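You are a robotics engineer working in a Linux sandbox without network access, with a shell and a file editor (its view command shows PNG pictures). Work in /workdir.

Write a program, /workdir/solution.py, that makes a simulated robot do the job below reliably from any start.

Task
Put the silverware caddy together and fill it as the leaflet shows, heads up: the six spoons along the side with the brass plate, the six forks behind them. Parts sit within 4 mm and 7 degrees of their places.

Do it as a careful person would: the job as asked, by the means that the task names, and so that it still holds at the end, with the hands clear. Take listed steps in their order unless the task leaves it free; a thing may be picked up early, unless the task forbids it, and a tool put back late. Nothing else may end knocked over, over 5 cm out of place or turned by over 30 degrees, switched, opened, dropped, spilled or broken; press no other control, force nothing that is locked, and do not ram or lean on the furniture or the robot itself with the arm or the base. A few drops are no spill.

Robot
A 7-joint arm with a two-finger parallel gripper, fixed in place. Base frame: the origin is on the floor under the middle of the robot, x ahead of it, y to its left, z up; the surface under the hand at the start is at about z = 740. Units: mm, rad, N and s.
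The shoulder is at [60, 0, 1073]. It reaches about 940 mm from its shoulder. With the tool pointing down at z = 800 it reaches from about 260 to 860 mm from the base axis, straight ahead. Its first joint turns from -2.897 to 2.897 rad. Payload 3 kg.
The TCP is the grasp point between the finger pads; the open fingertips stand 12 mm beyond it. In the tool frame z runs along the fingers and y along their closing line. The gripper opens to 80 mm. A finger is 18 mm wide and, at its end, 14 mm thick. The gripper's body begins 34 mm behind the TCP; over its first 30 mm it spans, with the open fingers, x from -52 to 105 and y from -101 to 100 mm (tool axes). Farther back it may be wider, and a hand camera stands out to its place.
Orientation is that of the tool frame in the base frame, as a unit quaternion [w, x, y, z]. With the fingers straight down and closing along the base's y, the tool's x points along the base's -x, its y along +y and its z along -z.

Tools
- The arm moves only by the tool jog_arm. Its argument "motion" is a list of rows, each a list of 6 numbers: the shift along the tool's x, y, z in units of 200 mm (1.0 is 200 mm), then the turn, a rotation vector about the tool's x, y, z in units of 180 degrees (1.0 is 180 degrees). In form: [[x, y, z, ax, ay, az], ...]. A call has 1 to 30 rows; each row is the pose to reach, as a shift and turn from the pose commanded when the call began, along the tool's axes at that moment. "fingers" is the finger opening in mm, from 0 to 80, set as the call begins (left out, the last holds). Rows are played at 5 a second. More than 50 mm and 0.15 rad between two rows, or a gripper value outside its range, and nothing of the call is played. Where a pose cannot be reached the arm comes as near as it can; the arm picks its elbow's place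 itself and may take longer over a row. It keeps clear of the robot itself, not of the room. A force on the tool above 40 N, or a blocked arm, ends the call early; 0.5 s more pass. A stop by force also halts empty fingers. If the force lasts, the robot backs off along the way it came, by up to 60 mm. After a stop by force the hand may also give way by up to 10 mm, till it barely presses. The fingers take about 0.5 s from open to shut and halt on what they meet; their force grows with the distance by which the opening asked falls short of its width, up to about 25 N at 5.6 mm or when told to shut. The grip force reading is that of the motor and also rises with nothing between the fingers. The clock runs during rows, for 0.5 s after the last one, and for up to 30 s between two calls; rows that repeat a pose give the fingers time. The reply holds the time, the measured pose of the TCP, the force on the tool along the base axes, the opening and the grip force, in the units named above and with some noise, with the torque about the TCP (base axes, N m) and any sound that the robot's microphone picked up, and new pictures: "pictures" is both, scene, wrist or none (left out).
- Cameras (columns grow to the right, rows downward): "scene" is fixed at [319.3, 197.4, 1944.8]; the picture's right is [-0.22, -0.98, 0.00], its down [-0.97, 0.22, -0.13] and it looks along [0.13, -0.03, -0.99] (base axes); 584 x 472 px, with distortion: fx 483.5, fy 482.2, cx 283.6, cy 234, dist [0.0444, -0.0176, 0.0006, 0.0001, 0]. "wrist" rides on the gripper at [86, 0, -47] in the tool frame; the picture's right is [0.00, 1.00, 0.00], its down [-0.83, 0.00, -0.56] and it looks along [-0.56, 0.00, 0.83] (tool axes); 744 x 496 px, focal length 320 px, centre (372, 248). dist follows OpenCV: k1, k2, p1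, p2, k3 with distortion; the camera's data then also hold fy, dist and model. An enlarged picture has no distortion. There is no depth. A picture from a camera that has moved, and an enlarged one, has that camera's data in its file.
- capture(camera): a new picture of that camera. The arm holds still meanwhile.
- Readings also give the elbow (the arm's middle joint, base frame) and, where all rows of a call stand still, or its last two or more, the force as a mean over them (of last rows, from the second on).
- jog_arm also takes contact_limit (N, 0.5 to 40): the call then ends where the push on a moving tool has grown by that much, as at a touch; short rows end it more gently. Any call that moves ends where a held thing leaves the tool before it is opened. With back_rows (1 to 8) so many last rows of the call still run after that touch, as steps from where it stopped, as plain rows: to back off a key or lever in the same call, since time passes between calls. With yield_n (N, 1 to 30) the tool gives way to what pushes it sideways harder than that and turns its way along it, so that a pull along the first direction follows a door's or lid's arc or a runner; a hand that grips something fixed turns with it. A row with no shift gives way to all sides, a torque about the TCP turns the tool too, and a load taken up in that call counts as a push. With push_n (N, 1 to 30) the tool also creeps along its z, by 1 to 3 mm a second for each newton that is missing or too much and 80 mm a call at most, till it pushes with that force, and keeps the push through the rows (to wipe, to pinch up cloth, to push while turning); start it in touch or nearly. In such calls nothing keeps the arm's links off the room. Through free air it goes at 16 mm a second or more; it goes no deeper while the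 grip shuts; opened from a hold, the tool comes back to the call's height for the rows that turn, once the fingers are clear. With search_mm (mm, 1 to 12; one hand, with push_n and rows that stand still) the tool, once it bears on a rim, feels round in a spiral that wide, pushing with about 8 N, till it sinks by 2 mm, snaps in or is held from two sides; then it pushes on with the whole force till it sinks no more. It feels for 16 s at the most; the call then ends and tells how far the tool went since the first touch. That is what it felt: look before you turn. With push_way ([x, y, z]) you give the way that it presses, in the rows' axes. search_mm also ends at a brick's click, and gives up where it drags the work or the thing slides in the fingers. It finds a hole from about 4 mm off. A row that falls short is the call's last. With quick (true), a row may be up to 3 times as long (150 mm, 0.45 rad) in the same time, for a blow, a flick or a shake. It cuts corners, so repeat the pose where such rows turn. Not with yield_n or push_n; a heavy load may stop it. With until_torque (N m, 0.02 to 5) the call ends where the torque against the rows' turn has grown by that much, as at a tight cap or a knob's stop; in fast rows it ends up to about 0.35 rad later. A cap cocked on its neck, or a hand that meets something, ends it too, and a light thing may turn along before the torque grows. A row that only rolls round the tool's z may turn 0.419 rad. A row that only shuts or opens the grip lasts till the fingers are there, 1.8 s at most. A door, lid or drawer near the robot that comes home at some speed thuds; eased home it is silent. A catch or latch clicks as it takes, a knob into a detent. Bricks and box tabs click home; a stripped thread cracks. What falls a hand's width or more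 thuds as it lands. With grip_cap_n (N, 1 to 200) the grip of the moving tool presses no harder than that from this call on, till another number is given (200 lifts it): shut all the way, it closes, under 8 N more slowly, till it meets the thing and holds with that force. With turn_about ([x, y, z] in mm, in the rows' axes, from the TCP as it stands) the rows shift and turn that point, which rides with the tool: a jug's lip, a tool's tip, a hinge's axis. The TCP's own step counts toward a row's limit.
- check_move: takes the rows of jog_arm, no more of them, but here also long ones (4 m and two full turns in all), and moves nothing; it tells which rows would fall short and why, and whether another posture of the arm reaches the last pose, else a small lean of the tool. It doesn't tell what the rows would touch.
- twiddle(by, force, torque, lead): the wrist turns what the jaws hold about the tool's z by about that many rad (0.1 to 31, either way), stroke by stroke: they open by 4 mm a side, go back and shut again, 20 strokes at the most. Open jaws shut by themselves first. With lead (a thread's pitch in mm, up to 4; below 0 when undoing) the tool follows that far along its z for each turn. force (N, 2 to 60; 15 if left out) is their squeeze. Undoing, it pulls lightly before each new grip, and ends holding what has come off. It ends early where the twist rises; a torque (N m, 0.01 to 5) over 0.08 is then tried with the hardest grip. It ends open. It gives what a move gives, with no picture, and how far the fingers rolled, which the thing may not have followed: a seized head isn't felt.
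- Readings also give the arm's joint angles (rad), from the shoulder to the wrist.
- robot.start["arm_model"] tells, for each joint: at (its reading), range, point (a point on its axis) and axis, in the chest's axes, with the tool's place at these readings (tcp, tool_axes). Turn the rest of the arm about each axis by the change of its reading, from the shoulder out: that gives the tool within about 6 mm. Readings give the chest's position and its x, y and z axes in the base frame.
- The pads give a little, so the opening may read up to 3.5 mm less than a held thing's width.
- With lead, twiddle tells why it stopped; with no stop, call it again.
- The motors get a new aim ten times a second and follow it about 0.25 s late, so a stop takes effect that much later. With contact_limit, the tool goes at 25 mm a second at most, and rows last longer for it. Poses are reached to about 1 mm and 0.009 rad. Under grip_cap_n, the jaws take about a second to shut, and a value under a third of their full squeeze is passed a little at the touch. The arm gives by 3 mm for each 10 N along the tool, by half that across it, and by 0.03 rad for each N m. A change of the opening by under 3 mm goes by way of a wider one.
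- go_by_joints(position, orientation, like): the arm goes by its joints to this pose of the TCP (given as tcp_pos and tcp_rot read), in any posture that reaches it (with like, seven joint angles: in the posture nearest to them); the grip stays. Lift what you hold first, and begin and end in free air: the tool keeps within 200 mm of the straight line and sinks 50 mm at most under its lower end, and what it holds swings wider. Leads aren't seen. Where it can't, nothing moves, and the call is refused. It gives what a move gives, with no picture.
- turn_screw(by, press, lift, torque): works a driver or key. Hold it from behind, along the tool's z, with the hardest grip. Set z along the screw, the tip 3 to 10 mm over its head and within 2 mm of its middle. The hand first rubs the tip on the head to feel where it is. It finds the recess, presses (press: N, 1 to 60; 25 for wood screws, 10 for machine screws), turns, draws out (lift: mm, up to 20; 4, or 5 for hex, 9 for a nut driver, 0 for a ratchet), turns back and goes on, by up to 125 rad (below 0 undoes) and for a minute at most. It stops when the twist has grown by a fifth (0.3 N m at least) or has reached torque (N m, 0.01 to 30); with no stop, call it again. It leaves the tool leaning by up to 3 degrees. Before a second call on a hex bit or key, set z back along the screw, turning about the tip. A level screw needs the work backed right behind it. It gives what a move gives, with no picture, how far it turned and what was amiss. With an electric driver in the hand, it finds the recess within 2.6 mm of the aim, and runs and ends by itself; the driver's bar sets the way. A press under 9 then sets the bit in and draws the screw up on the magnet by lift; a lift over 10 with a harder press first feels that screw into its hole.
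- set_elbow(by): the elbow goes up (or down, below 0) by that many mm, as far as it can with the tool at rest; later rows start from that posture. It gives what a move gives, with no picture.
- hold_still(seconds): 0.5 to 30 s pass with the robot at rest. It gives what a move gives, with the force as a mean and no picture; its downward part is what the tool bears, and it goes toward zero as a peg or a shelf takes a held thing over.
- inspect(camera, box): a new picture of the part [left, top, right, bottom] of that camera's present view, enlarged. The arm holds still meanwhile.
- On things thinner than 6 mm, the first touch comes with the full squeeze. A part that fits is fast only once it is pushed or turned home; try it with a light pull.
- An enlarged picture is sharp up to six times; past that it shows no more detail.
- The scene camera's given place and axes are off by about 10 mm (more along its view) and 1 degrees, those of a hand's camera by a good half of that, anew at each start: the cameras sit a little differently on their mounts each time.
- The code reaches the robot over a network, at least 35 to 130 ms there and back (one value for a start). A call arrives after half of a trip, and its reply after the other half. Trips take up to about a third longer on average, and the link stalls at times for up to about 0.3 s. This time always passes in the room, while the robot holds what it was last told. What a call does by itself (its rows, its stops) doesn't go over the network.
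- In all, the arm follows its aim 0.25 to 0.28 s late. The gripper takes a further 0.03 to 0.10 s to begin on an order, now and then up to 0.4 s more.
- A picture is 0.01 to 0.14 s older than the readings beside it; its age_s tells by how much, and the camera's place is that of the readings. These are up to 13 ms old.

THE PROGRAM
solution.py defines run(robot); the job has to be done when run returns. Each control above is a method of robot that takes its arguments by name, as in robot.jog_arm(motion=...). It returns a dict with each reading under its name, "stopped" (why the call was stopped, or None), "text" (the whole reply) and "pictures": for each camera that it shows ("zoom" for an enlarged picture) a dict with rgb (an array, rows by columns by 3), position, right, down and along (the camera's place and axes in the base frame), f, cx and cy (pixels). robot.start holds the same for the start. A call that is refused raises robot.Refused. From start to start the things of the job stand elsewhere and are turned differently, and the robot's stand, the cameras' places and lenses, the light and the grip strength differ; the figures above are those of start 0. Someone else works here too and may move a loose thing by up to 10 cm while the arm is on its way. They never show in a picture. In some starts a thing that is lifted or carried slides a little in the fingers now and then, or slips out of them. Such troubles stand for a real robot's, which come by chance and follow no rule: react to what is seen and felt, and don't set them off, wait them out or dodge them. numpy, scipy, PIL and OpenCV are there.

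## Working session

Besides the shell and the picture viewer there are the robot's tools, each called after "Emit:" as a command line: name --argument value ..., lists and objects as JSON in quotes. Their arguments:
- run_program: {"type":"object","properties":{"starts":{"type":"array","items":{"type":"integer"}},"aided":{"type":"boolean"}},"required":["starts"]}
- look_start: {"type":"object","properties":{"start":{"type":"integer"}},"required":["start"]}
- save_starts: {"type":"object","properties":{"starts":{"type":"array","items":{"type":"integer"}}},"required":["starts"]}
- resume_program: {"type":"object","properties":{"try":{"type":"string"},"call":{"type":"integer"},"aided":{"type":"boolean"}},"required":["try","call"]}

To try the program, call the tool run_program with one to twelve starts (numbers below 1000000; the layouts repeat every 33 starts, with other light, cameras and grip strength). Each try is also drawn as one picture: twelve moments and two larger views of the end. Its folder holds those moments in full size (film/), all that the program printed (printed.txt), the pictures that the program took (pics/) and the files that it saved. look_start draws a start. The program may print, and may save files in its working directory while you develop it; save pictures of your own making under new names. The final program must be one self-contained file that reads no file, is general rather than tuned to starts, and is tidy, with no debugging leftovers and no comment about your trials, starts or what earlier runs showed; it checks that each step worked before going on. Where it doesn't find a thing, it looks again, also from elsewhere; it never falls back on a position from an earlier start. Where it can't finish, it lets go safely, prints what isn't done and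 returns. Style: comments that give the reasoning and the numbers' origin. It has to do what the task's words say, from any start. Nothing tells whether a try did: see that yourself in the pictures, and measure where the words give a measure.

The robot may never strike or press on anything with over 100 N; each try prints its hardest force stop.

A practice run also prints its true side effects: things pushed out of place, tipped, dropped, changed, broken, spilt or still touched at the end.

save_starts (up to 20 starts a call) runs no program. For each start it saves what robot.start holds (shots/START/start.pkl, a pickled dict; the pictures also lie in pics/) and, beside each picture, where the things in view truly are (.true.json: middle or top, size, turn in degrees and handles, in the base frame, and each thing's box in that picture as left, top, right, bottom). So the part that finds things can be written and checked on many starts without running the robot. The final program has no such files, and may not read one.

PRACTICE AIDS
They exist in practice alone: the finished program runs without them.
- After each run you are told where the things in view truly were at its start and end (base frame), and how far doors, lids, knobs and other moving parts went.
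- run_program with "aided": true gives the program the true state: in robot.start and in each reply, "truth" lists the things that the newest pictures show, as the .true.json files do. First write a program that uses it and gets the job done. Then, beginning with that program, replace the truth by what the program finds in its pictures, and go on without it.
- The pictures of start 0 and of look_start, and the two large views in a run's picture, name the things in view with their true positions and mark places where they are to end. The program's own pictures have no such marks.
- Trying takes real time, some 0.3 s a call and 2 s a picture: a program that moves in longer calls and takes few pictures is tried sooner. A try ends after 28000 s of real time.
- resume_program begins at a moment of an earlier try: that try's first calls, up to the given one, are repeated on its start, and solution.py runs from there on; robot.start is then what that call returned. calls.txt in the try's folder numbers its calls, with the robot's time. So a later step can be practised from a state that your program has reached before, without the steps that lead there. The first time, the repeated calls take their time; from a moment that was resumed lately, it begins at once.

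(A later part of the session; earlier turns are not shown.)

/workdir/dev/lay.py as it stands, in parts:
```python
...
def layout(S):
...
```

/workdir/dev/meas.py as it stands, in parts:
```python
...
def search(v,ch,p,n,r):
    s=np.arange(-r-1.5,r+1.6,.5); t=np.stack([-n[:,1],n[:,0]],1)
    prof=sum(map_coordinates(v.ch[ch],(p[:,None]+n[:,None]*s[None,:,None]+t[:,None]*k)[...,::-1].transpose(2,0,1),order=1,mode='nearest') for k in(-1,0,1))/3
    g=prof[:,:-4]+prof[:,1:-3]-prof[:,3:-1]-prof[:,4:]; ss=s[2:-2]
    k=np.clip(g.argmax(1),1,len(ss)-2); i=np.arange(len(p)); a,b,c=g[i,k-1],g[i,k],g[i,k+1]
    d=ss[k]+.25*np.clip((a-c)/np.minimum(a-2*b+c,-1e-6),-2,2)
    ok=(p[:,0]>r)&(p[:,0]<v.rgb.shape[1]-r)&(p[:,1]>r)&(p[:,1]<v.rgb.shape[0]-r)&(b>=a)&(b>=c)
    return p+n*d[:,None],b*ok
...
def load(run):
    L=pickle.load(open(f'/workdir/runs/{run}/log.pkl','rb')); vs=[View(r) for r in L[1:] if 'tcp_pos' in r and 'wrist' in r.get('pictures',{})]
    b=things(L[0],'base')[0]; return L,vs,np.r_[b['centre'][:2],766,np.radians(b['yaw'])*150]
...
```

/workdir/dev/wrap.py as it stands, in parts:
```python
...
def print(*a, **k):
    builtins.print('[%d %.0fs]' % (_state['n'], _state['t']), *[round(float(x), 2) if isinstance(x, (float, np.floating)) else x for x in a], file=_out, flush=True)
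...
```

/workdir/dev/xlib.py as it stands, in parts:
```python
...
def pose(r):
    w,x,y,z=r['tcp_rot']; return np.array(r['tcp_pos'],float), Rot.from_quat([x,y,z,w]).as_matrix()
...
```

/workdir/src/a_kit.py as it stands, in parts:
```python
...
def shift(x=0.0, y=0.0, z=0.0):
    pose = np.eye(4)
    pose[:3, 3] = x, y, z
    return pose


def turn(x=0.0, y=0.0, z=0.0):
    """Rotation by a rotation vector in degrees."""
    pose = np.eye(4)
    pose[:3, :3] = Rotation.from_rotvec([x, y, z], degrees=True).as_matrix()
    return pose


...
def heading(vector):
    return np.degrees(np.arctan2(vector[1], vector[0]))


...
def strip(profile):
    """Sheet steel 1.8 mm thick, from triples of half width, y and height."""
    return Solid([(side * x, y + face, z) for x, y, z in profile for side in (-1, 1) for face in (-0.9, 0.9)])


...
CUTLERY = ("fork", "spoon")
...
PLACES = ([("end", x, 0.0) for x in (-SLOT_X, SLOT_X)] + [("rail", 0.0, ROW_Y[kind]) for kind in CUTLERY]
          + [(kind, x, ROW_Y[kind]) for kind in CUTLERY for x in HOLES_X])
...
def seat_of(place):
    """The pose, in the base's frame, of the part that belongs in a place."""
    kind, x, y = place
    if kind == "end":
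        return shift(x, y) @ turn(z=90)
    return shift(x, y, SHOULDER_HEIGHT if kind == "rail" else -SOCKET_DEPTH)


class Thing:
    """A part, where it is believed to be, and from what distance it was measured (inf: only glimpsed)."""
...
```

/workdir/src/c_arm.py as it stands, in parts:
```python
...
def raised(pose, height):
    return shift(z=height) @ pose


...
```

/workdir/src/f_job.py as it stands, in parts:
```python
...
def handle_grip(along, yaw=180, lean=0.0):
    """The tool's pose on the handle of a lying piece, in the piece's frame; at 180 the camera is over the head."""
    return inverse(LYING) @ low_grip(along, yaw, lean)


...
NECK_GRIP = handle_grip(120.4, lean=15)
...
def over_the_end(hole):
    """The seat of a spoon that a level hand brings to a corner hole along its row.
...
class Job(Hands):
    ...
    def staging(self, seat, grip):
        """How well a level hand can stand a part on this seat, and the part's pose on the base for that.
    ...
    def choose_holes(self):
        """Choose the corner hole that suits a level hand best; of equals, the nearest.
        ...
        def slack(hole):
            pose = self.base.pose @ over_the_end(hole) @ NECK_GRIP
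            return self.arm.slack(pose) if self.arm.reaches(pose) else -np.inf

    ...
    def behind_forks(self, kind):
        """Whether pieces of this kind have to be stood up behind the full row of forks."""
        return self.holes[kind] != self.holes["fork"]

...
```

```bash
cd /workdir; for d in runs/052_start{374,416,449,409}; do echo == $d; grep -E "Trouble|aside|too far|search|Not done|built|FITTED \('spoon" $d/out.txt | sed 's/np.float64//g; s/array//g' | cut -c1-130; done; sed -n '/holes/,$p' runs/052_start386/out.txt | grep -v "stock\|base" | sed 's/np.float64//g; s/array//g' | cut -c1-250
```

```text
== runs/052_start374
[67 180s] Trouble: the move was stopped in row 1: the held thing left the tool.
[105 304s] aside -1.33
[119 340s] FITTED ('spoon', -110.0, -34.0) [('spoon', [563.0, 385.0, 847.0], 151.0, 0)] [562.76 383.75 846.53] 150.43 real 418 cpu
[142 407s] aside -2.3
[154 442s] FITTED ('spoon', -66.0, -34.0) [('spoon', [523.0, 405.0, 847.0], 147.0, 0)] [524.49 405.47 846.53] 150.43 real 529 cpu 
[176 514s] aside -1.7
[190 551s] FITTED ('spoon', -22.0, -34.0) [('spoon', [486.0, 429.0, 847.0], 151.0, 0)] [486.22 427.18 846.53] 150.43 real 662 cpu 
[215 620s] aside 3.67
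[230 660s] FITTED ('spoon', 22.0, -34.0) [('spoon', [446.0, 449.0, 847.0], 150.0, 0)] [447.96 448.9  846.53] 150.43 real 792 cpu 1
[252 731s] aside -0.98
[268 774s] FITTED ('spoon', 66.0, -34.0) [('spoon', [412.0, 471.0, 847.0], 151.0, 0)] [409.69 470.61 846.53] 150.43 real 925 cpu 1
[304 881s] aside 0.5
[320 924s] FITTED ('spoon', 110.0, -34.0) [] [371.42 492.33 846.53] 150.43 real 1100 cpu 136
[323 930s] Not done: the fork at x = 110, y = 34 on the base.
[323 930s] Not done: the fork at x = 66, y = 34 on the base.
[323 930s] Not done: the fork at x = 22, y = 34 on the base.
[323 930s] Not done: the fork at x = -22, y = 34 on the base.
[323 930s] Not done: the fork at x = -66, y = 34 on the base.
[323 930s] Not done: the fork at x = -110, y = 34 on the base.
== runs/052_start416
[97 261s] aside -1.35
[111 303s] FITTED ('spoon', -110.0, -34.0) [('spoon', [627.0, 453.0, 847.0], 159.0, 0)] [627.47 453.96 846.43] 158.69 real 348 cpu
[128 361s] aside -4.78
[147 406s] FITTED ('spoon', -66.0, -34.0) [('spoon', [586.0, 469.0, 847.0], 159.0, 0)] [586.48 469.95 846.43] 158.69 real 459 cpu 
[167 470s] aside -1.95
[179 505s] FITTED ('spoon', -22.0, -34.0) [('spoon', [545.0, 487.0, 847.0], 159.0, 0)] [545.49 485.95 846.43] 158.69 real 566 cpu 
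[199 570s] aside -1.63
[212 607s] FITTED ('spoon', 22.0, -34.0) [('spoon', [503.0, 503.0, 847.0], 159.0, 0)] [504.5  501.94 846.43] 158.69 real 682 cpu 7
[231 674s] aside -1.77
[243 710s] FITTED ('spoon', 66.0, -34.0) [('spoon', [464.0, 518.0, 847.0], 159.0, 0)] [463.51 517.93 846.43] 158.69 real 792 cpu 9
[278 806s] aside -2.57
[295 849s] FITTED ('spoon', 110.0, -34.0) [] [422.52 533.92 846.43] 158.69 real 947 cpu 109
[298 856s] Not done: the fork at x = 110, y = 34 on the base.
[298 856s] Not done: the fork at x = 66, y = 34 on the base.
[298 856s] Not done: the fork at x = 22, y = 34 on the base.
[298 856s] Not done: the fork at x = -22, y = 34 on the base.
[298 856s] Not done: the fork at x = -66, y = 34 on the base.
[298 856s] Not done: the fork at x = -110, y = 34 on the base.
== runs/052_start449
[106 264s] aside -1.78
[123 308s] FITTED ('spoon', -110.0, -34.0) [('spoon', [627.0, 452.0, 847.0], 159.0, 0)] [627.43 453.35 846.53] 158.61 real 371 cpu
[142 366s] aside 0.15
[160 411s] FITTED ('spoon', -66.0, -34.0) [('spoon', [587.0, 468.0, 847.0], 159.0, 0)] [586.46 469.4  846.53] 158.61 real 485 cpu 
[183 478s] aside -0.64
[198 515s] FITTED ('spoon', -22.0, -34.0) [('spoon', [545.0, 487.0, 847.0], 159.0, 0)] [545.49 485.44 846.53] 158.61 real 606 cpu 
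[222 585s] aside -1.28
[240 628s] FITTED ('spoon', 22.0, -34.0) [('spoon', [505.0, 500.0, 847.0], 162.0, 0)] [504.52 501.49 846.53] 158.61 real 741 cpu 8
[266 700s] aside 3.5
[285 742s] FITTED ('spoon', 66.0, -34.0) [('spoon', [461.0, 517.0, 847.0], 158.0, 0)] [463.55 517.54 846.53] 158.61 real 870 cpu 9
[319 844s] aside -0.16
[335 885s] FITTED ('spoon', 110.0, -34.0) [] [422.58 533.58 846.53] 158.61 real 1045 cpu 115
[338 892s] Not done: the fork at x = 110, y = 34 on the base.
[338 892s] Not done: the fork at x = 66, y = 34 on the base.
[338 892s] Not done: the fork at x = 22, y = 34 on the base.
[338 892s] Not done: the fork at x = -22, y = 34 on the base.
[338 892s] Not done: the fork at x = -66, y = 34 on the base.
[338 892s] Not done: the fork at x = -110, y = 34 on the base.
== runs/052_start409
[99 252s] aside 1.56
[115 291s] FITTED ('spoon', 110.0, -34.0) [('spoon', [502.0, 521.0, 847.0], 119.0, 0)] [502.15 521.88 846.73] 118.23 real 359 cpu 
[131 345s] aside -0.96
[143 377s] FITTED ('spoon', 66.0, -34.0) [('spoon', [524.0, 485.0, 847.0], 118.0, 0)] [522.97 483.11 846.73] 118.23 real 453 cpu 4
[159 430s] aside -2.23
[177 467s] FITTED ('spoon', 22.0, -34.0) [('spoon', [543.0, 445.0, 847.0], 118.0, 0)] [543.78 444.35 846.73] 118.23 real 553 cpu 5
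[194 520s] aside -8.61
[209 556s] FITTED ('spoon', -22.0, -34.0) [('spoon', [566.0, 407.0, 847.0], 118.0, 0)] [564.6  405.58 846.73] 118.23 real 665 cpu 
[226 610s] aside -2.08
[241 647s] FITTED ('spoon', -66.0, -34.0) [('spoon', [584.0, 367.0, 847.0], 118.0, 0)] [585.41 366.82 846.73] 118.23 real 770 cpu 
[270 724s] aside -1.85
[289 766s] FITTED ('spoon', -110.0, -34.0) [] [606.23 328.05 846.73] 118.23 real 907 cpu 78
[292 773s] Not done: the fork at x = -110, y = 34 on the base.
[292 773s] Not done: the fork at x = -66, y = 34 on the base.
[292 773s] Not done: the fork at x = -22, y = 34 on the base.
[292 773s] Not done: the fork at x = 22, y = 34 on the base.
[292 773s] Not done: the fork at x = 66, y = 34 on the base.
[292 773s] Not done: the fork at x = 110, y = 34 on the base.
[74 199s] holes {'fork': ('fork', 110.0, 34.0), 'spoon': ('spoon', -110.0, -34.0)}
[74 199s] FITTED ('fork', 110.0, 34.0) [] [373.69 556.85 849.4 ] 130.41 real 246 cpu 27
[75 206s] stand spoon [534.95 189.69 747.9 ] [  0.    -8.92 120.4 ] -74.0
[77 216s] last look spoon 0.75 [ 0.99 -0.01  0.  ]
[80 220s] grasp spoon 6.0 [ 0.17  0.56 -0.06]
[83 237s] held spoon 2 0.87 [ 0.55  0.14 -0.11] [0.4  0.22 0.13] [ 0.71 -0.39  0.34]
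[88 247s] stop spoon 5.92 [-0.56  0.45  4.94] [0.03, 0.02, -0.02]
[92 258s] identify spoon spoon 0.86 -20 -89.65 3.6
[92 258s] aside -7.58
[98 272s] grasp spoon 7.3 [ 1.32 -0.5   0.68]
[98 272s] pinch -21.08 [0.6, -1.2, 1.0] [-0.06, 0.02, -0.03] [  7.  38.  40.  96. -25.  57. -24.]
[100 278s] held spoon 2 0.88 [ 0.66 -0.59 -0.19] [-1.09 -0.58  0.05] [-1.03  2.56 -0.04]
[105 288s] stop spoon 1.0 [0.42 0.46 1.4 ] [0.0, 0.01, 0.02]
[108 295s] FITTED ('spoon', 110.0, -34.0) [('spoon', [426.0, 602.0, 847.0], 131.0, 0)] [425.47 600.93 846.63] 130.41 real 353 cpu 35
[111 305s] stand spoon [587.37 173.8  747.9 ] [  0.    -8.92 120.4 ] -74.0
[113 314s] last look spoon 0.83 [0.9  0.36 0.  ]
[117 320s] grasp spoon 6.0 [ 0.05 -0.15 -1.48]
[120 334s] held spoon 2 0.89 [ 0.59  0.18 -0.05] [ 0.27 -0.09  0.04] [ 0.53 -0.07 -0.24]
[127 346s] stop spoon 6.17 [-0.21  0.24  6.52] [0.0, 0.0, -0.02]
[131 357s] identify spoon spoon 0.66 0 -85.57 4.06
[131 357s] aside -3.28
[136 369s] grasp spoon 7.4 [ 0.24 -0.28  0.49]
[136 369s] pinch -21.08 [1.8, 1.0, 0.0] [0.0, -0.01, 0.02] [ 36.  31.   5.  97.   0.  54. -38.]
[138 375s] held spoon 57 0.68 [ 5.51 -0.13  2.53] [-0.26 -2.   -0.15] [-0.28  0.63  2.48]
[142 388s] stop spoon 1.0 [0.75 0.24 1.08] [0.03, 0.04, 0.03]
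[145 395s] FITTED ('spoon', 66.0, -34.0) [('spoon', [455.0, 567.0, 847.0], 137.0, 0)] [453.99 567.42 846.63] 130.41 real 462 cpu 46
[146 399s] stand spoon [626.66 143.36 747.9 ] [  0.    -8.92 120.4 ] -74.0
[148 409s] last look spoon 0.83 [0.69 0.33 0.  ]
[152 414s] grasp spoon 5.7 [ 0.04 -1.52  0.28]
[155 429s] held spoon 9 0.89 [0.71 0.21 0.24] [-0.03 -0.76  0.13] [ 0.19 -0.04 -1.28]
[159 438s] stop spoon 5.68 [0.43 0.88 5.7 ] [-0.02, 0.03, 0.01]
[163 450s] identify spoon spoon 0.67 0 -86.18 2.36
[163 450s] aside 3.23
[169 463s] grasp spoon 7.6 [0.14 1.3  0.17]
[169 463s] pinch -21.08 [-0.1, -0.1, 0.3] [0.01, -0.04, -0.03] [ 30.  32.  12.  97.  -5.  54. -36.]
[171 469s] held spoon 9 0.67 [4.42 0.   1.55] [-0.76 -1.39 -0.18] [0.38 2.19 1.61]
[176 479s] stop spoon 1.0 [-1.22  0.34  0.59] [0.01, -0.03, 0.0]
[180 488s] FITTED ('spoon', 22.0, -34.0) [('spoon', [482.0, 534.0, 847.0], 138.0, 0)] [482.51 533.92 846.63] 130.41 real 563 cpu 53
[181 493s] stand spoon [653.51  99.36 747.9 ] [  0.    -8.92 120.4 ] -74.0
[183 502s] last look spoon 0.74 [0.56 0.87 0.  ]
[187 507s] grasp spoon 6.0 [-0.5  -0.25 -0.2 ]
[190 522s] held spoon 2 0.88 [ 0.84  0.23 -0.  ] [0.06 0.08 0.05] [0.9  0.09 0.16]
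[197 533s] stop spoon 5.54 [-1.4  -0.24  5.58] [0.0, 0.02, 0.04]
[201 545s] identify spoon spoon 0.87 0 -89.33 1.09
[201 545s] aside -1.3
[206 557s] grasp spoon 7.5 [0.15 0.26 0.41]
[206 557s] pinch -23.44 [0.3, 0.1, 0.5] [-0.01, -0.04, 0.0] [ 23.  32.  19.  97. -10.  54. -32.]
[208 563s] held spoon 2 0.78 [ 2.04 -0.44 -0.95] [-1.07 -0.15 -0.06] [ 1.59  2.64 -0.8 ]
[214 574s] stop spoon 1.0 [0.   0.23 0.92] [-0.02, 0.03, 0.02]
[218 583s] FITTED ('spoon', -22.0, -34.0) [('spoon', [511.0, 500.0, 847.0], 131.0, 0)] [511.04 500.42 846.63] 130.41 real 678 cpu 61
[219 588s] stand spoon [687.4   74.05 747.9 ] [  0.    -8.92 120.4 ] -74.0
[221 597s] last look spoon 0.75 [0.57 0.64 0.  ]
[224 602s] grasp spoon 6.2 [ 0.61 -0.33 -0.18]
[227 617s] held spoon 2 0.9 [0.42 0.18 0.09] [ 0.07 -0.14  0.17] [ 0.32 -0.2  -0.18]
[228 618s] Trouble: the arm fell short of its aim.
[229 619s]    truth [('spoon', [482.0, 534.0, 847.0], 138.0, 0), ('spoon', [511.0, 500.0, 847.0], 131.0, 0), ('spoon', [606.0, 411.0, 942.0], 56.0, 0)] tcp [614.3 406.2 970.4]
[233 625s] Trouble: the arm fell short of its aim.
[234 626s]    truth [('spoon', [482.0, 534.0, 847.0], 138.0, 0), ('spoon', [511.0, 500.0, 847.0], 131.0, 0), ('spoon', [612.0, 424.0, 988.0], 72.0, 31)] tcp [ 611.3  409.5 1013.2]
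[238 630s] Trouble: the arm fell short of its aim.
[239 631s]    truth [('spoon', [511.0, 500.0, 847.0], 131.0, 0), ('spoon', [622.0, 409.0, 1017.0], 76.0, 34)] tcp [ 619.7  394.4 1042.3]
[243 636s] Trouble: the arm fell short of its aim.
[244 636s]    truth [('spoon', [637.0, 375.0, 1043.0], 79.0, 36)] tcp [ 632.5  362.2 1069.1]
[248 644s] Trouble: the arm fell short of its aim.
[249 645s]    truth [('spoon', [692.0, 202.0, 1071.0], 134.0, 46)] tcp [ 682.8  193.1 1097.3]
[253 649s] Trouble: the arm fell short of its aim.
[254 650s]    truth [('spoon', [686.0, 199.0, 1095.0], 136.0, 46)] tcp [ 676.9  189.  1121.2]
[258 654s] Trouble: the arm fell short of its aim.
[259 655s]    truth [('spoon', [676.0, 197.0, 1119.0], 137.0, 46)] tcp [ 667.2  186.6 1144.8]
[263 659s] Trouble: the arm fell short of its aim.
[264 660s]    truth [('spoon', [668.0, 192.0, 1143.0], 139.0, 46)] tcp [ 659.5  181.3 1169.5]
[268 664s] Trouble: the arm fell short of its aim.
```

```bash
cd /workdir; awk '($1>=181 && $1<=198)||($1>=218&&$1<=274)' runs/052_start386/calls.log | sed 's/F \[.*\] w/w/' | cut -c1-170; grep -c "fell short" runs/*/out.txt | grep -v ":0"; python3 - <<'EOF'
import pickle,glob,numpy as np
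d=pickle.load(open(sorted(glob.glob('/workdir/shots/*/start.pkl'))[0],'rb')); print(np.degrees(d['arm_model']['range']).round())
EOF
```

```text
181 jog_arm 18 {'fingers': 80.0, 'pictures': 'wrist'} -> 492.6 [654.9, 98.7, 940.2] [-0.025, -0.083, 0.996, -0.005] w 80.2 0.0 J [ 16.  20.  -7. 112.   2.  52.  -2.]  
182 jog_arm 30 {'fingers': 24.0} -> 499.8 [673.4, 118.2, 939.7] [0.047, 0.921, 0.366, -0.123] w 23.7 0.1 J [  -6.   30.   22.   96.  -19.   70. -200.]  
183 jog_arm 6 {'fingers': 24.0, 'pictures': 'wrist'} -> 501.6 [673.0, 118.5, 793.5] [0.047, 0.922, 0.366, -0.122] w 23.7 0.1 J [  -4.   44.   19.   97.  -25.   57. -195.]
184 jog_arm 3 {} -> 502.9 [673.3, 119.7, 773.1] [0.047, 0.922, 0.365, -0.122] w 23.7 0.1 J [  -3.   46.   18.   96.  -26.   55. -195.]  
185 jog_arm 1 {} -> 503.7 [674.0, 118.4, 773.4] [0.047, 0.922, 0.366, -0.121] w 23.7 0.1 J [  -3.   46.   18.   96.  -26.   56. -195.]  
186 jog_arm 6 {'contact_limit': 3.0} -> 505.6 [674.5, 118.8, 756.5] [0.047, 0.922, 0.365, -0.122] w 23.7 0.0 J [  -3.   48.   18.   95.  -26.   54. -194.]  
187 jog_arm 3 {'fingers': 0.0} -> 507.0 [674.5, 118.8, 756.5] [0.047, 0.922, 0.365, -0.122] w 6.0 43.3 J [  -3.   48.   18.   95.  -26.   54. -194.]  
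188 jog_arm 3 {} -> 508.2 [673.7, 118.5, 781.6] [0.047, 0.922, 0.365, -0.121] w 6.0 43.0 J [  -4.   46.   19.   96.  -26.   56. -195.]  
189 jog_arm 30 {} -> 515.4 [662.1, 196.9, 973.0] [-0.146, -0.54, 0.823, -0.099] w 6.0 43.8 J [ 20.  29.   3.  91. -16.  75. -38.]  
190 jog_arm 27 {'pictures': 'wrist'} -> 521.6 [631.6, 390.2, 972.6] [-0.58, 0.229, 0.762, 0.175] w 6.0 42.9 J [ 11.  78.  28.  27.  38. 118.  67.]  
191 jog_arm 4 {} -> 523.2 [575.5, 428.1, 968.1] [-0.583, 0.229, 0.76, 0.176] w 6.0 42.6 J [ 11.  58.  21.  63.  45. 103.  56.]  
192 jog_arm 2 {} -> 524.2 [576.2, 428.7, 954.7] [-0.583, 0.228, 0.759, 0.177] w 6.0 43.1 J [ 11.  59.  21.  62.  45. 103.  56.]  
193 jog_arm 1 {} -> 525.0 [576.1, 428.6, 954.2] [-0.583, 0.228, 0.76, 0.177] w 6.0 43.1 J [ 11.  59.  21.  63.  45. 103.  55.]  
194 jog_arm 1 {} -> 525.8 [575.8, 428.3, 954.7] [-0.58, 0.231, 0.761, 0.175] w 6.0 42.8 J [ 11.  59.  21.  63.  44. 103.  56.]  
195 jog_arm 1 {} -> 526.6 [575.6, 428.5, 954.5] [-0.58, 0.231, 0.761, 0.175] w 6.0 43.3 J [ 11.  59.  21.  63.  44. 103.  56.]  
196 jog_arm 1 {} -> 527.4 [574.5, 428.1, 954.3] [-0.583, 0.229, 0.76, 0.177] w 6.0 42.7 J [ 11.  59.  21.  63.  45. 103.  55.]  
197 jog_arm 25 {'contact_limit': 7.0} -> 533.0 [573.9, 428.1, 880.0] [-0.583, 0.229, 0.76, 0.177] w 6.0 42.7 J [ 12.  66.  20.  59.  43. 101.  52.]  
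198 jog_arm 3 {'fingers': 14.0} -> 534.4 [574.0, 428.2, 879.8] [-0.583, 0.229, 0.76, 0.177] w 13.7 0.2 J [ 12.  66.  20.  59.  43. 101.  52.]  
218 jog_arm 7 {'fingers': 80.0, 'pictures': 'wrist'} -> 583.1 [504.0, 439.7, 1039.3] [0.067, -0.661, 0.746, 0.058] w 79.7 0.1 J [ 19.  12.  25. 111.   2.  50. -40.]  
219 jog_arm 18 {'fingers': 80.0, 'pictures': 'wrist'} -> 587.6 [689.6, 73.7, 938.8] [-0.025, -0.057, 0.998, -0.003] w 79.7 0.0 J [  5.  24.   2. 104.  -1.  54.   1.]  
220 jog_arm 30 {'fingers': 24.0} -> 595.1 [706.8, 93.6, 939.0] [0.051, 0.911, 0.391, -0.121] w 23.5 0.0 J [ -14.   38.   32.   88.  -28.   75. -201.]  
221 jog_arm 7 {'fingers': 24.0, 'pictures': 'wrist'} -> 597.1 [705.3, 94.6, 794.0] [0.051, 0.912, 0.39, -0.121] w 23.5 0.1 J [ -12.   50.   27.   89.  -34.   62. -197.]  
222 jog_arm 3 {} -> 598.4 [707.0, 94.5, 772.8] [0.051, 0.912, 0.39, -0.121] w 23.5 0.2 J [ -11.   53.   26.   87.  -35.   61. -196.]  
223 jog_arm 6 {'contact_limit': 3.0} -> 600.2 [706.7, 93.6, 756.9] [0.051, 0.912, 0.39, -0.121] w 23.5 0.0 J [ -11.   55.   26.   87.  -35.   60. -196.]  
224 jog_arm 3 {'fingers': 0.0} -> 601.6 [706.7, 93.7, 756.8] [0.051, 0.912, 0.39, -0.121] w 6.2 42.9 J [ -11.   55.   26.   87.  -35.   60. -196.]  
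225 jog_arm 3 {} -> 602.8 [706.7, 94.0, 781.3] [0.051, 0.912, 0.39, -0.121] w 6.2 42.3 J [ -11.   52.   27.   88.  -34.   62. -196.]  
226 jog_arm 30 {} -> 609.9 [687.5, 177.3, 973.2] [-0.135, -0.572, 0.803, -0.097] w 6.2 42.8 J [ 12.  31.  10.  88. -21.  75. -42.]  
227 jog_arm 28 {'pictures': 'wrist'} -> 616.8 [632.3, 389.8, 972.1] [-0.582, 0.229, 0.76, 0.176] w 6.2 42.9 J [  8.  81.  42.  25.  25. 117.  70.]  
228 jog_arm 4 {} -> 618.2 [614.5, 406.0, 970.7] [-0.583, 0.227, 0.76, 0.176] w 6.2 42.8 J [ 18.  89.  24.   6.  45. 124.  74.]  {'out of reach, approached as far as the a
229 jog_arm 1 {'pictures': 'wrist'} -> 619.1 [614.3, 406.2, 970.4] [-0.583, 0.228, 0.759, 0.176] w 6.2 42.9 J [ 18.  89.  24.   6.  45. 124.  74.]  
230 jog_arm 2 {} -> 620.1 [614.3, 406.2, 970.4] [-0.583, 0.228, 0.759, 0.176] w 6.2 43.4 J [ 18.  89.  24.   6.  45. 124.  74.]  
231 jog_arm 4 {} -> 621.5 [614.9, 405.0, 995.4] [-0.583, 0.229, 0.759, 0.177] w 6.2 43.4 J [ 18.  87.  16.   6.  54. 125.  76.]  
232 jog_arm 30 {} -> 622.8 [616.6, 402.6, 994.8] [-0.58, 0.23, 0.762, 0.174] w 6.2 43.1 J [ 18.  87.  10.   6.  59. 125.  75.]  {'out of reach, approached as far as the a
233 jog_arm 27 {} -> 624.6 [611.2, 409.5, 1013.3] [-0.473, -0.003, 0.833, 0.286] w 6.2 43.1 J [ 20.  83.  -2.   6.  64. 126.  42.]  {'out of reach, approached as far as t
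234 jog_arm 1 {'pictures': 'wrist'} -> 625.5 [611.3, 409.5, 1013.2] [-0.473, -0.003, 0.833, 0.286] w 6.2 43.1 J [ 20.  83.  -2.   6.  64. 126.  42.]  
235 jog_arm 2 {} -> 626.5 [611.3, 409.5, 1013.2] [-0.473, -0.003, 0.833, 0.286] w 6.2 43.1 J [ 20.  83.  -2.   6.  64. 126.  42.]  
236 jog_arm 4 {} -> 627.9 [611.1, 409.6, 1038.0] [-0.473, -0.003, 0.833, 0.286] w 6.2 43.2 J [ 20.  80.  -2.   8.  64. 126.  43.]  
237 jog_arm 30 {} -> 629.1 [619.9, 393.7, 1037.7] [-0.462, 0.025, 0.845, 0.267] w 6.2 43.0 J [ 20.  81. -11.   6.  71. 127.  46.]  {'out of reach, approached as far as th
238 jog_arm 26 {} -> 630.1 [619.9, 394.3, 1041.8] [-0.438, -0.024, 0.853, 0.284] w 6.2 43.3 J [ 20.  80. -18.   7.  77. 127.  39.]  {'out of reach, approached as far as t
239 jog_arm 1 {'pictures': 'wrist'} -> 630.9 [619.7, 394.4, 1042.3] [-0.438, -0.024, 0.853, 0.283] w 6.2 43.3 J [ 21.  80. -18.   7.  77. 127.  39.]  
240 jog_arm 2 {} -> 632.0 [619.8, 394.4, 1042.3] [-0.438, -0.024, 0.853, 0.283] w 6.2 43.0 J [ 21.  80. -18.   7.  77. 127.  39.]  
241 jog_arm 4 {} -> 633.4 [618.3, 393.1, 1066.9] [-0.438, -0.024, 0.853, 0.283] w 6.2 43.0 J [ 21.  77. -17.   8.  76. 128.  40.]  
242 jog_arm 30 {} -> 634.6 [632.2, 359.8, 1065.3] [-0.422, 0.026, 0.872, 0.245] w 6.2 43.4 J [ 18.  77. -28.   5.  82. 130.  44.]  {'out of reach, approached as far as th
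243 jog_arm 26 {} -> 635.6 [632.6, 362.2, 1069.2] [-0.399, -0.023, 0.88, 0.258] w 6.2 43.1 J [ 19.  76. -28.   6.  81. 130.  37.]  {'out of reach, approached as far as th
244 jog_arm 1 {'pictures': 'wrist'} -> 636.5 [632.5, 362.2, 1069.1] [-0.399, -0.023, 0.879, 0.258] w 6.2 42.6 J [ 19.  76. -28.   6.  81. 130.  37.]  
245 jog_arm 2 {} -> 637.5 [632.5, 362.2, 1069.2] [-0.399, -0.023, 0.88, 0.258] w 6.2 42.6 J [ 19.  76. -28.   6.  81. 130.  37.]  
246 jog_arm 4 {} -> 638.9 [628.7, 360.3, 1094.5] [-0.399, -0.023, 0.879, 0.258] w 6.2 43.0 J [ 19.  74. -28.   8.  81. 131.  38.]  
247 jog_arm 30 {} -> 643.0 [682.1, 192.6, 1096.1] [-0.234, -0.357, 0.899, -0.093] w 6.2 43.2 J [ 25.  69. -70.   6.  52. 135. -32.]  {'out of reach, approached as far as 
248 jog_arm 26 {} -> 643.9 [682.8, 193.1, 1097.2] [-0.234, -0.366, 0.896, -0.091] w 6.2 42.5 J [ 26.  69. -76.   6.  58. 135. -34.]  {'out of reach, approached as far as 
249 jog_arm 1 {'pictures': 'wrist'} -> 644.7 [682.8, 193.1, 1097.3] [-0.234, -0.366, 0.896, -0.092] w 6.2 43.3 J [ 26.  69. -76.   6.  58. 135. -34.]  
250 jog_arm 2 {} -> 645.7 [682.8, 193.1, 1097.3] [-0.234, -0.366, 0.896, -0.091] w 6.2 43.3 J [ 26.  69. -76.   6.  58. 135. -34.]  
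251 jog_arm 4 {} -> 647.1 [675.3, 190.1, 1121.5] [-0.234, -0.365, 0.896, -0.091] w 6.2 43.1 J [ 27.  67. -76.   7.  56. 137. -35.]  
252 jog_arm 30 {} -> 648.0 [676.5, 189.2, 1121.7] [-0.231, -0.38, 0.891, -0.091] w 6.2 43.6 J [ 26.  67. -83.   6.  63. 137. -37.]  {'out of reach, approached as far as t
253 jog_arm 11 {} -> 649.0 [676.8, 189.1, 1121.4] [-0.231, -0.38, 0.891, -0.091] w 6.2 43.0 J [ 26.  68. -87.   6.  67. 137. -37.]  {'out of reach, approached as far as t
254 jog_arm 1 {'pictures': 'wrist'} -> 649.8 [676.9, 189.0, 1121.2] [-0.231, -0.38, 0.891, -0.091] w 6.2 42.7 J [ 26.  68. -87.   6.  66. 137. -37.]  
255 jog_arm 2 {} -> 650.8 [676.9, 189.0, 1121.3] [-0.231, -0.38, 0.891, -0.091] w 6.2 43.7 J [ 26.  68. -87.   6.  66. 137. -37.]  
256 jog_arm 4 {} -> 652.2 [665.9, 187.2, 1145.3] [-0.231, -0.38, 0.891, -0.091] w 6.2 42.8 J [ 26.  66. -86.   6.  66. 139. -37.]  
257 jog_arm 30 {} -> 653.1 [667.3, 186.5, 1145.8] [-0.231, -0.388, 0.887, -0.093] w 6.2 43.0 J [ 27.  66. -92.   6.  70. 139. -39.]  {'out of reach, approached as far as 
258 jog_arm 10 {} -> 653.9 [667.1, 186.8, 1144.6] [-0.231, -0.388, 0.887, -0.092] w 6.2 43.3 J [ 27.  66. -96.   6.  75. 139. -39.]  {'out of reach, approached as far as 
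259 jog_arm 1 {'pictures': 'wrist'} -> 654.7 [667.2, 186.6, 1144.8] [-0.231, -0.388, 0.887, -0.093] w 6.2 42.5 J [ 27.  66. -96.   6.  75. 139. -39.]  
260 jog_arm 2 {} -> 655.8 [667.2, 186.6, 1144.8] [-0.231, -0.388, 0.887, -0.093] w 6.2 42.9 J [ 27.  66. -96.   6.  75. 139. -39.]  
261 jog_arm 4 {} -> 657.2 [657.3, 182.7, 1169.9] [-0.231, -0.388, 0.887, -0.093] w 6.2 43.0 J [ 27.  64. -96.   7.  73. 141. -40.]  
262 jog_arm 30 {} -> 658.1 [659.0, 182.3, 1170.6] [-0.228, -0.403, 0.881, -0.097] w 6.2 42.6 J [  27.   65. -101.    6.   77.  141.  -42.]  {'out of reach, approached as 
263 jog_arm 11 {} -> 658.9 [659.5, 181.3, 1169.4] [-0.229, -0.403, 0.881, -0.096] w 6.2 43.5 J [  27.   65. -101.    6.   77.  141.  -42.]  {'out of reach, approached as 
264 jog_arm 1 {'pictures': 'wrist'} -> 659.7 [659.5, 181.3, 1169.5] [-0.229, -0.403, 0.881, -0.097] w 6.2 43.2 J [  27.   65. -101.    6.   77.  141.  -42.]  
265 jog_arm 2 {} -> 660.8 [659.5, 181.3, 1169.5] [-0.229, -0.403, 0.881, -0.097] w 6.2 43.2 J [  27.   65. -101.    6.   77.  141.  -42.]  
266 jog_arm 4 {} -> 662.2 [648.5, 178.0, 1194.5] [-0.229, -0.403, 0.881, -0.095] w 6.2 42.9 J [  28.   63. -105.    8.   79.  143.  -44.]  
267 jog_arm 30 {} -> 663.0 [650.4, 177.6, 1195.1] [-0.223, -0.42, 0.875, -0.096] w 6.2 43.3 J [  27.   63. -104.    6.   79.  142.  -45.]  {'out of reach, approached as f
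268 jog_arm 12 {} -> 663.9 [650.5, 177.5, 1194.7] [-0.224, -0.42, 0.875, -0.095] w 6.2 42.9 J [  27.   63. -106.    6.   81.  142.  -45.]  {'out of reach, approached as f
269 jog_arm 30 {'contact_limit': 3.0} -> 664.9 [651.2, 176.7, 1191.4] [-0.228, -0.419, 0.873, -0.096] w 6.2 43.1 J [  27.   63. -110.    6.   85.  142.  -46.]  {'out of r
270 jog_arm 30 {'contact_limit': 3.0} -> 666.1 [653.3, 178.5, 1184.9] [-0.228, -0.419, 0.873, -0.096] w 6.2 43.1 J [  27.   64. -109.    6.   85.  142.  -45.]  {'out of r
271 jog_arm 30 {'contact_limit': 3.0} -> 667.1 [654.3, 178.6, 1180.5] [-0.231, -0.418, 0.873, -0.096] w 6.2 43.5 J [  27.   64. -110.    6.   86.  142.  -45.]  {'out of r
272 jog_arm 24 {'contact_limit': 3.0} -> 668.2 [655.9, 179.8, 1176.7] [-0.232, -0.419, 0.873, -0.096] w 6.2 42.6 J [  27.   65. -113.    6.   89.  142.  -45.]  {'out of r
273 jog_arm 3 {'fingers': 18.2} -> 669.6 [655.3, 179.2, 1177.0] [-0.231, -0.419, 0.873, -0.095] w 18.1 0.0 J [  26.   64. -113.    5.   89.  142.  -44.]  {'heard': 'thud,
274 jog_arm 6 {} -> 670.8 [659.6, 182.2, 1189.0] [-0.231, -0.419, 0.873, -0.093] w 18.1 0.0 J [  39.   69. -118.   26.   80.  142.  -57.]  {'out of reach, approached as f
runs/011_start0/out.txt:2
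runs/022_start0/out.txt:8
runs/023_start33/out.txt:8
runs/028_start18/out.txt:8
runs/028_start20/out.txt:1
runs/029_start49/out.txt:2
runs/052_start386/out.txt:9
[[-164.  164.]
 [ -99.   99.]
 [-164.  164.]
 [   6.  174.]
 [-164.  164.]
 [ -33.  179.]
 [-209.  119.]]
```

```bash
cd /workdir; cat dev/sim.py | head -60; for d in runs/05[12]_start*; do echo $d; for n in $(grep -A3 "stand spoon" $d/out.txt | grep "held spoon" | sed 's/\[\([0-9]*\) .*/\1/'); do awk -v n=$n '$1==n' $d/calls.log | sed 's/.* J //' | tr -d '\n.'; done; echo; done
```

```text
__name__='x'
exec(open('/workdir/dev/lay.py').read())
_p=print
for S in map(int,sys.argv[1:]):
    j=layout(S); out=[]; t0=time.time()
    print=lambda *a:None
    for place in PLACES[:4]:
        k=place[0]; t=[t for t in j.loose if t.kind==k][0]; j.loose.remove(t); j.fitted.append(place)
        if k=='end': j.holders.append(Thing('holder',t.pose))
        else: j.vacated.append(t)
    holes=[p for p in PLACES[4:] if abs(p[1])>100]
    ms=[j.staging('spoon',h,handle_grip(90)) for h in holes]; out.append(str([(round(m,1),round(heading(s[:3,0]))) for m,s in ms]))
    hole=max(holes,key=lambda h:j.staging('spoon',h,handle_grip(90))[0]-j.arm.radius(carry(j.base.pose,[*h[1:],0]))/100)
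    for place in [p for p in PLACES[4:] if p!=hole]+[hole]:
        k=place[0]; point=carry(j.base.pose,seat_of(place)[:3,3]); th=[t for t in j.loose if t.kind==k]
        if th:
            t=min(th,key=lambda t:(j.lifting_grip(t) is None,norm(t.middle-point))); g=j.lifting_grip(t); o=k[0]
            if g is None:
                def fake(piece,grip,*a): raise KeyError(grip[2,3])
                j.grasp=fake
                try: j.bring_near(t)
                except KeyError as e: o+='>%.0f'%e.args[0]
                except Trouble: o+='FAIL'
                g=handle_grip(90)
            j.loose.remove(t); j.vacated.append(t)
        else: o='-'
        m,s=j.staging(k,hole,g)
        hg=[min(j.arm.slack(raised(j.base.pose@q@h,r)) if j.arm.reaches(j.base.pose@q@h,-99) else -999 for q in (s,seat_of(place)) for r in (0,91)) for h in head_grips(k)]
        out.append(o+':%.0f/%.0f/%.0f'%(m,heading(s[:3,0]),max(hg))); j.fitted.append(place)
    _p(S,'%.0fs'%(time.time()-t0),' '.join(out))
runs/051_start341
[ 54  54  43  77 -78 128 -37]  [ 61  50  32  79 -71 122 -38]  [ 58  50  36  79 -73 124 -37]  [ 55  52  41  79 -76 127 -36]  [ 53  55  45  77 -80 129 -37]  [ 57  52  38  78 -74 125 -37]  
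runs/051_start343
[  5  56   4  61  55 112  52]  [  5  56   5  62  54 112  51]  [  4  57   6  60  54 112  52]  [  3  57   8  61  52 111  53]  [ -3  57  19  63  44 107  55]  [ -3  58  18  62  45 108  55]  
runs/051_start350
[ 62  50  27  76 -77 114 -46]  [ 53  55  43  76 -88 121 -44]  [ 64  50  25  75 -76 113 -46]  [ 55  54  39  76 -86 120 -45]  [ 57  52  36  76 -83 118 -45]  [ 64  50  25  76 -76 113 -46]  
runs/051_start353
[ 19  76  -4  27  67 123  63]  [ 19  76  -3  27  66 123  63]  [ 16  78   4  24  59 122  66]  {'out of reach, approached as far as the arm can': 'row 24 (row 24: the arm is stretched; short by 60 mm and 00 rad)'}[ 11  79  29  26  37 118  68]  [  6  83  53  25  15 116  72]  [  5  84  58  27  11 115  73]  
runs/051_start362
[  8  55  -1  62  53 120  47]  [  9  55  -3  62  54 120  46]  [  6  55   1  62  51 118  47]  [  3  55   8  63  47 116  49]  [ -3  56  18  63  41 114  51]  [ -4  57  18  62  40 114  52]  
runs/051_start376
[  4  56   7  61  52 111  52]  [  3  56   7  62  53 111  52]  [  3  56   8  61  52 111  52]  [  1  56  12  61  50 110  54]  [ -3  56  18  63  46 107  54]  [ -3  57  18  62  45 107  55]  
runs/051_start383
[ 58  52  33  77 -81 116 -45]  [ 64  50  25  75 -77 114 -46]  [ 54  55  41  76 -87 121 -45]  [ 63  50  25  77 -76 113 -46]  [ 57  53  35  75 -83 118 -45]  [ 61  50  28  76 -78 114 -46]  
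runs/051_start395
[  8  55  -2  62  53 120  46]  [  7  55  -0  62  52 119  47]  [  7  56   0  61  52 119  47]  [  2  56   9  62  47 116  49]  [ -3  56  18  63  41 113  51]  [ -4  56  19  65  40 112  51]  
runs/052_start374
[ 54  54  43  78 -78 128 -37]  [ 61  50  32  77 -71 123 -38]  [ 57  51  37  79 -74 125 -37]  [ 55  52  41  79 -77 127 -37]  [ 52  56  48  78 -81 130 -36]  [ 56  52  39  79 -75 126 -37]  
runs/052_start386
[  6  83  54  26  14 116  73]  [ 15  77  11  25  54 120  65]  [ 14  78  17  24  47 120  67]  [ 11  78  28  27  38 118  67]  [  8  81  42  25  25 117  70]  
runs/052_start409
[ 14  57 -12  60  65 117  49]  [ 11  56  -7  61  62 116  50]  [ 10  56  -4  61  60 114  50]  [  6  56   3  61  55 113  52]  [ -3  57  19  62  45 107  55]  [ -2  58  18  61  45 108  55]  
runs/052_start416
[ 71  48  13  77 -69 108 -47]  [ 61  51  29  76 -79 115 -45]  [ 63  50  25  76 -76 113 -46]  [ 63  50  25  76 -76 113 -45]  [ 57  53  36  76 -83 118 -45]  [ 62  50  27  76 -78 114 -45]  
runs/052_start449
[ 71  48  12  76 -69 108 -47]  [ 61  51  29  76 -79 115 -46]  [ 63  50  25  77 -77 113 -45]  [ 63  50  26  76 -76 114 -46]  [ 57  53  36  76 -83 118 -45]  [ 61  51  29  77 -79 115 -45]  
```

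```bash
cd /workdir; python3 - <<'EOF'
import glob,re
out=[]
for f in sorted(glob.glob('runs/0[345]*/calls.log')):
    m=[]
    for l in open(f):
        g=re.search(r' J \[([^\]]*)\]',l)
        if g and g[1].strip():
            j=[float(x) for x in g[1].split()]; m.append((j[3],int(l.split()[0]),'oor' if 'out of reach' in l else ''))
    if m and (min(m)[0]<43 or any(x[2] for x in m)): out.append((f[5:-10],int(f.split('start')[1].split('/')[0])%33,sorted(m)[:3],[x[1] for x in m if x[2]][:4]))
for o in out: print(*o)
print(len(glob.glob('runs/0[345]*/calls.log')))
EOF
cat dev/lay.py
```

```text
030_start49 16 [(32.0, 21, ''), (43.0, 20, ''), (43.0, 22, '')] []
034_start49 16 [(42.0, 16, ''), (45.0, 3, ''), (45.0, 4, '')] []
035_start134 2 [(40.0, 76, ''), (41.0, 4, ''), (43.0, 27, '')] []
039_start202 4 [(41.0, 234, ''), (42.0, 251, ''), (43.0, 3, '')] []
041_start212 14 [(42.0, 324, ''), (43.0, 181, ''), (44.0, 182, '')] []
041_start213 15 [(42.0, 45, ''), (56.0, 43, ''), (56.0, 44, '')] []
041_start215 17 [(41.0, 49, ''), (55.0, 47, ''), (55.0, 48, '')] []
042_start247 16 [(42.0, 22, ''), (44.0, 7, ''), (45.0, 4, '')] []
045_start275 11 [(56.0, 495, ''), (56.0, 497, ''), (56.0, 498, '')] [222]
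045_start277 13 [(48.0, 438, ''), (54.0, 443, ''), (54.0, 444, '')] [202, 233]
045_start278 14 [(44.0, 231, ''), (45.0, 4, ''), (45.0, 234, '')] [134]
045_start284 20 [(44.0, 451, ''), (47.0, 419, ''), (49.0, 2, '')] [218]
051_start341 11 [(54.0, 262, ''), (54.0, 263, ''), (55.0, 264, '')] [150, 222]
051_start350 20 [(44.0, 250, ''), (51.0, 2, ''), (57.0, 464, '')] [176]
051_start353 23 [(24.0, 398, 'oor'), (25.0, 464, ''), (26.0, 432, '')] [398]
051_start383 20 [(46.0, 275, ''), (47.0, 2, ''), (55.0, 497, '')] [227]
052_start386 23 [(5.0, 242, 'oor'), (5.0, 273, ''), (6.0, 228, 'oor')] [228, 232, 233, 237]
123
exec(open('/workdir/dev/off.py').read())
import json
class Fake:
    Refused=KeyboardInterrupt
    def __init__(s,st): s.start=st
def layout(S):
    st=pickle.load(open(f'/workdir/shots/{S}/start.pkl','rb')); T={}
    for f in glob.glob(f'/workdir/shots/{S}/**/*.true.json',recursive=True):
        t=json.load(open(f)); t=t['things'] if isinstance(t,dict) else t
        for x in t: T[(x['name'],tuple(x['centre']))]=x
    j=Job(Fake(st))
    for x in T.values():
        k=x['name'].split()[-1]; c=np.array(x['centre'],float)
        if k=='base': j.base=Thing(k,shift(*c+[0,0,13])@turn(z=x['yaw']))
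        elif k=='end': j.loose.append(Thing(k,shift(*c-[0,0,52])@turn(z=x['yaw'])))
        elif k=='rail': j.loose.append(Thing(k,shift(*c-[0,0,6])@turn(z=x['yaw'])))
        elif k in CUTLERY: j.loose.append(Thing(k,lying_pose(np.append(c[:2],747.5)-direction(x['yaw']+90)*(95 if k=='fork' else 92.5),x['yaw']+90)))
    return j
if __name__=='__main__' and len(sys.argv)==1:
    ims=[]
    for S in range(22):
        j=layout(S); a=j.arm; b=a.bearing(j.base.middle); K=inverse(shift(*a.shoulder)@turn(z=b))
        im=np.full((270,500,3),255,np.uint8); P=lambda p:tuple((np.array([250,400])-carry(K,p)[[1,0]]*0.38).astype(int).tolist())
        for r in (747,790,853): cv2.circle(im,(250,400),int(r*.38),(200,200,200))
        for t in j.things():
            for s in t.shape.solids: cv2.fillConvexPoly(im,cv2.convexHull(np.array([P(p) for p in carry(t.pose,s.corners)])),{'fork':(0,150,150),'spoon':(200,0,200),'base':(60,60,60),'end':(0,150,0),'rail':(200,150,50)}[t.kind])
        cv2.putText(im,str(S),(4,14),0,.5,(255,0,0)); ims.append(im)
        print(S,[sum(t.kind==k for t in j.loose) for k in ('end','rail','fork','spoon')],'base r %.0f yaw %.0f'%(a.radius(j.base.middle),wrap(heading(j.base.pose[:3,1])-b)),'handle r',sorted(int(a.radius(carry(t.pose,[0,0,20]))) for t in j.loose if t.kind in CUTLERY)[-3:],'shoulder z %.0f'%a.shoulder[2])
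    sheet(ims,4,scale=0.7)
```

```bash
cd /workdir; awk '$1>=149&&$1<=151' runs/051_start341/calls.log | sed 's/F \[.*\] w/w/' | cut -c1-330; awk '$1==176' runs/051_start350/calls.log | sed 's/F \[.*\] w/w/' | cut -c1-330;  awk '$1==134' runs/045_start278/calls.log | sed 's/F \[.*\] w/w/' | cut -c1-330; ls shots | tr '\n' ' '
cat > dev/f12.py <<'EOF'
__name__='x'
exec(open('/workdir/dev/lay.py').read())
ns={}; exec(open('/workdir/dev/final_measure.py').read().split('X=(')[0],ns)
for S in range(33):
    j=layout(S if S<22 else 0)
    if S>=22: b=ns['D'][S][0]; j.base=Thing('base',shift(b[0],b[1],766)@turn(z=b[2]))
    j.loose=[]; j.fitted=PLACES[:4]; j.choose_holes(); o=[]
    for kind in CUTLERY:
        if j.behind_forks(kind): seat,g=over_the_end(j.holes[kind]),NECK_GRIP
        else: g=handle_grip(90,lean=10); seat=j.staging(seat_of(j.holes[kind]),g)[1]
        P=j.base.pose@seat; o.append([round(heading(seat[:3,0]))]+[round(j.arm.slack(shift(*-a*P[:3,1])@raised(P@g,98))) for a in (0,35,70)])
    print(S,j.arm.shoulder.round(),j.holes['fork'],o)
EOF
python3 dev/f12.py
```

```text
149 jog_arm 16 {'fingers': 80.0, 'pictures': 'wrist'} -> 429.9 [118.0, 585.7, 922.8] [-0.019, -0.668, 0.744, -0.017] w 79.8 0.0 J [ 46.  24.  41. 115. -20.  51.  14.]  
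150 set_elbow 0 {'by': 200.0} -> 432.1 [118.3, 585.7, 923.0] [-0.019, -0.668, 0.744, -0.017] w 79.8 0.0 J [ 53.  22.  33. 115. -16.  50.  11.]  {'out of reach, approached as far as the arm can': 'row 1'}
151 jog_arm 27 {'fingers': 24.0, 'pictures': 'wrist'} -> 438.3 [115.0, 578.6, 792.2] [0.034, 0.92, 0.382, -0.079] w 23.8 0.0 J [  39.   47.   45.  111.  -37.   48. -120.]  
176 set_elbow 0 {'by': 200.0} -> 515.7 [118.4, 658.9, 920.4] [-0.019, -0.67, 0.742, -0.018] w 80.0 0.1 J [78. 31.  8. 98. -5. 55.  4.]  {'out of reach, approached as far as the arm can': 'row 1'}
134 set_elbow 0 {'by': 200.0} -> 397.0 [238.9, 638.0, 923.2] [-0.02, -0.604, 0.796, -0.014] w 80.1 0.1 J [63. 31. 13. 97. -8. 55.  5.]  {'out of reach, approached as far as the arm can': 'row 1'}
0 1 10 11 12 13 14 15 16 17 18 19 2 20 21 23 3 32 4 5 6 7 8 9 0 [  60.    0. 1073.] ('spoon', -110.0, -34.0) [[-24, 336, 350, 362], [-24, 336, 350, 362]]
1 [  60.   -0. 1073.] ('spoon', 110.0, -34.0) [[32, 342, 359, 375], [32, 342, 359, 375]]
2 [  60.   -0. 1073.] ('spoon', -110.0, -34.0) [[-24, 219, 244, 268], [-24, 219, 244, 268]]
3 [  60.    0. 1073.] ('spoon', -110.0, -34.0) [[-24, 290, 314, 336], [-24, 290, 314, 336]]
4 [  60.    0. 1073.] ('spoon', 110.0, -34.0) [[24, 284, 310, 335], [24, 284, 310, 335]]
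5 [  60.   -0. 1073.] ('spoon', -110.0, -34.0) [[-24, 221, 243, 264], [-24, 221, 243, 264]]
6 [  60.   -0. 1073.] ('spoon', 110.0, -34.0) [[8, 285, 309, 331], [8, 285, 309, 331]]
7 [  60.   -0. 1073.] ('spoon', -110.0, -34.0) [[-24, 271, 298, 323], [-24, 271, 298, 323]]
8 [  60.   -0. 1073.] ('spoon', -110.0, -34.0) [[-24, 261, 285, 309], [-24, 261, 285, 309]]
9 [  60.    0. 1073.] ('spoon', -110.0, -34.0) [[-24, 289, 304, 318], [-24, 289, 304, 318]]
10 [  60.    0. 1073.] ('spoon', -110.0, -34.0) [[-24, 199, 214, 227], [-24, 199, 214, 227]]
11 [  60.    0. 1073.] ('fork', -110.0, 34.0) [[-160, 340, 356, 370], [74, 128, 107, 85]]
12 [  60.    0. 1073.] ('spoon', -110.0, -34.0) [[-24, 285, 308, 329], [-24, 285, 308, 329]]
13 [  60.    0. 1073.] ('fork', 110.0, 34.0) [[152, 273, 286, 295], [-74, 81, 62, 41]]
14 [  60.   -0. 1073.] ('spoon', -110.0, -34.0) [[-24, 219, 236, 251], [-24, 219, 236, 251]]
15 [  60.   -0. 1073.] ('spoon', -110.0, -34.0) [[-24, 315, 337, 357], [-24, 315, 337, 357]]
16 [  60.   -0. 1073.] ('spoon', 110.0, -34.0) [[8, 159, 186, 212], [8, 159, 186, 212]]
17 [  60.   -0. 1073.] ('spoon', -110.0, -34.0) [[-24, 304, 314, 322], [-24, 304, 314, 322]]
18 [  60.    0. 1073.] ('spoon', 110.0, -34.0) [[24, 305, 324, 341], [24, 305, 324, 341]]
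19 [  60.    0. 1073.] ('spoon', -110.0, -34.0) [[-24, 359, 375, 387], [-24, 359, 375, 387]]
20 [  60.    0. 1073.] ('fork', -110.0, 34.0) [[-176, 260, 283, 306], [74, 114, 99, 83]]
21 [  60.   -0. 1073.] ('spoon', -110.0, -34.0) [[-24, 212, 236, 258], [-24, 212, 236, 258]]
22 [  60.    0. 1073.] ('spoon', -110.0, -34.0) [[-24, 266, 286, 305], [-24, 266, 286, 305]]
23 [  60.    0. 1073.] ('fork', 110.0, 34.0) [[152, 265, 280, 293], [-74, 43, 23, 1]]
24 [  60.    0. 1073.] ('spoon', -110.0, -34.0) [[-24, 200, 218, 234], [-24, 200, 218, 234]]
25 [  60.    0. 1073.] ('spoon', -110.0, -34.0) [[-32, 409, 423, 434], [-32, 409, 423, 434]]
26 [  60.    0. 1073.] ('spoon', 110.0, -34.0) [[24, 349, 367, 383], [24, 349, 367, 383]]
27 [  60.    0. 1073.] ('spoon', -110.0, -34.0) [[-24, 222, 245, 266], [-24, 222, 245, 266]]
28 [  60.    0. 1073.] ('spoon', -110.0, -34.0) [[-32, 353, 369, 383], [-32, 353, 369, 383]]
29 [  60.    0. 1073.] ('spoon', 110.0, -34.0) [[16, 215, 239, 263], [16, 215, 239, 263]]
30 [  60.    0. 1073.] ('spoon', -110.0, -34.0) [[-24, 259, 272, 282], [-24, 259, 272, 282]]
31 [  60.    0. 1073.] ('spoon', -110.0, -34.0) [[-24, 205, 218, 230], [-24, 205, 218, 230]]
32 [  60.    0. 1073.] ('fork', 110.0, 34.0) [[152, 356, 371, 384], [-74, 92, 68, 44]]
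```

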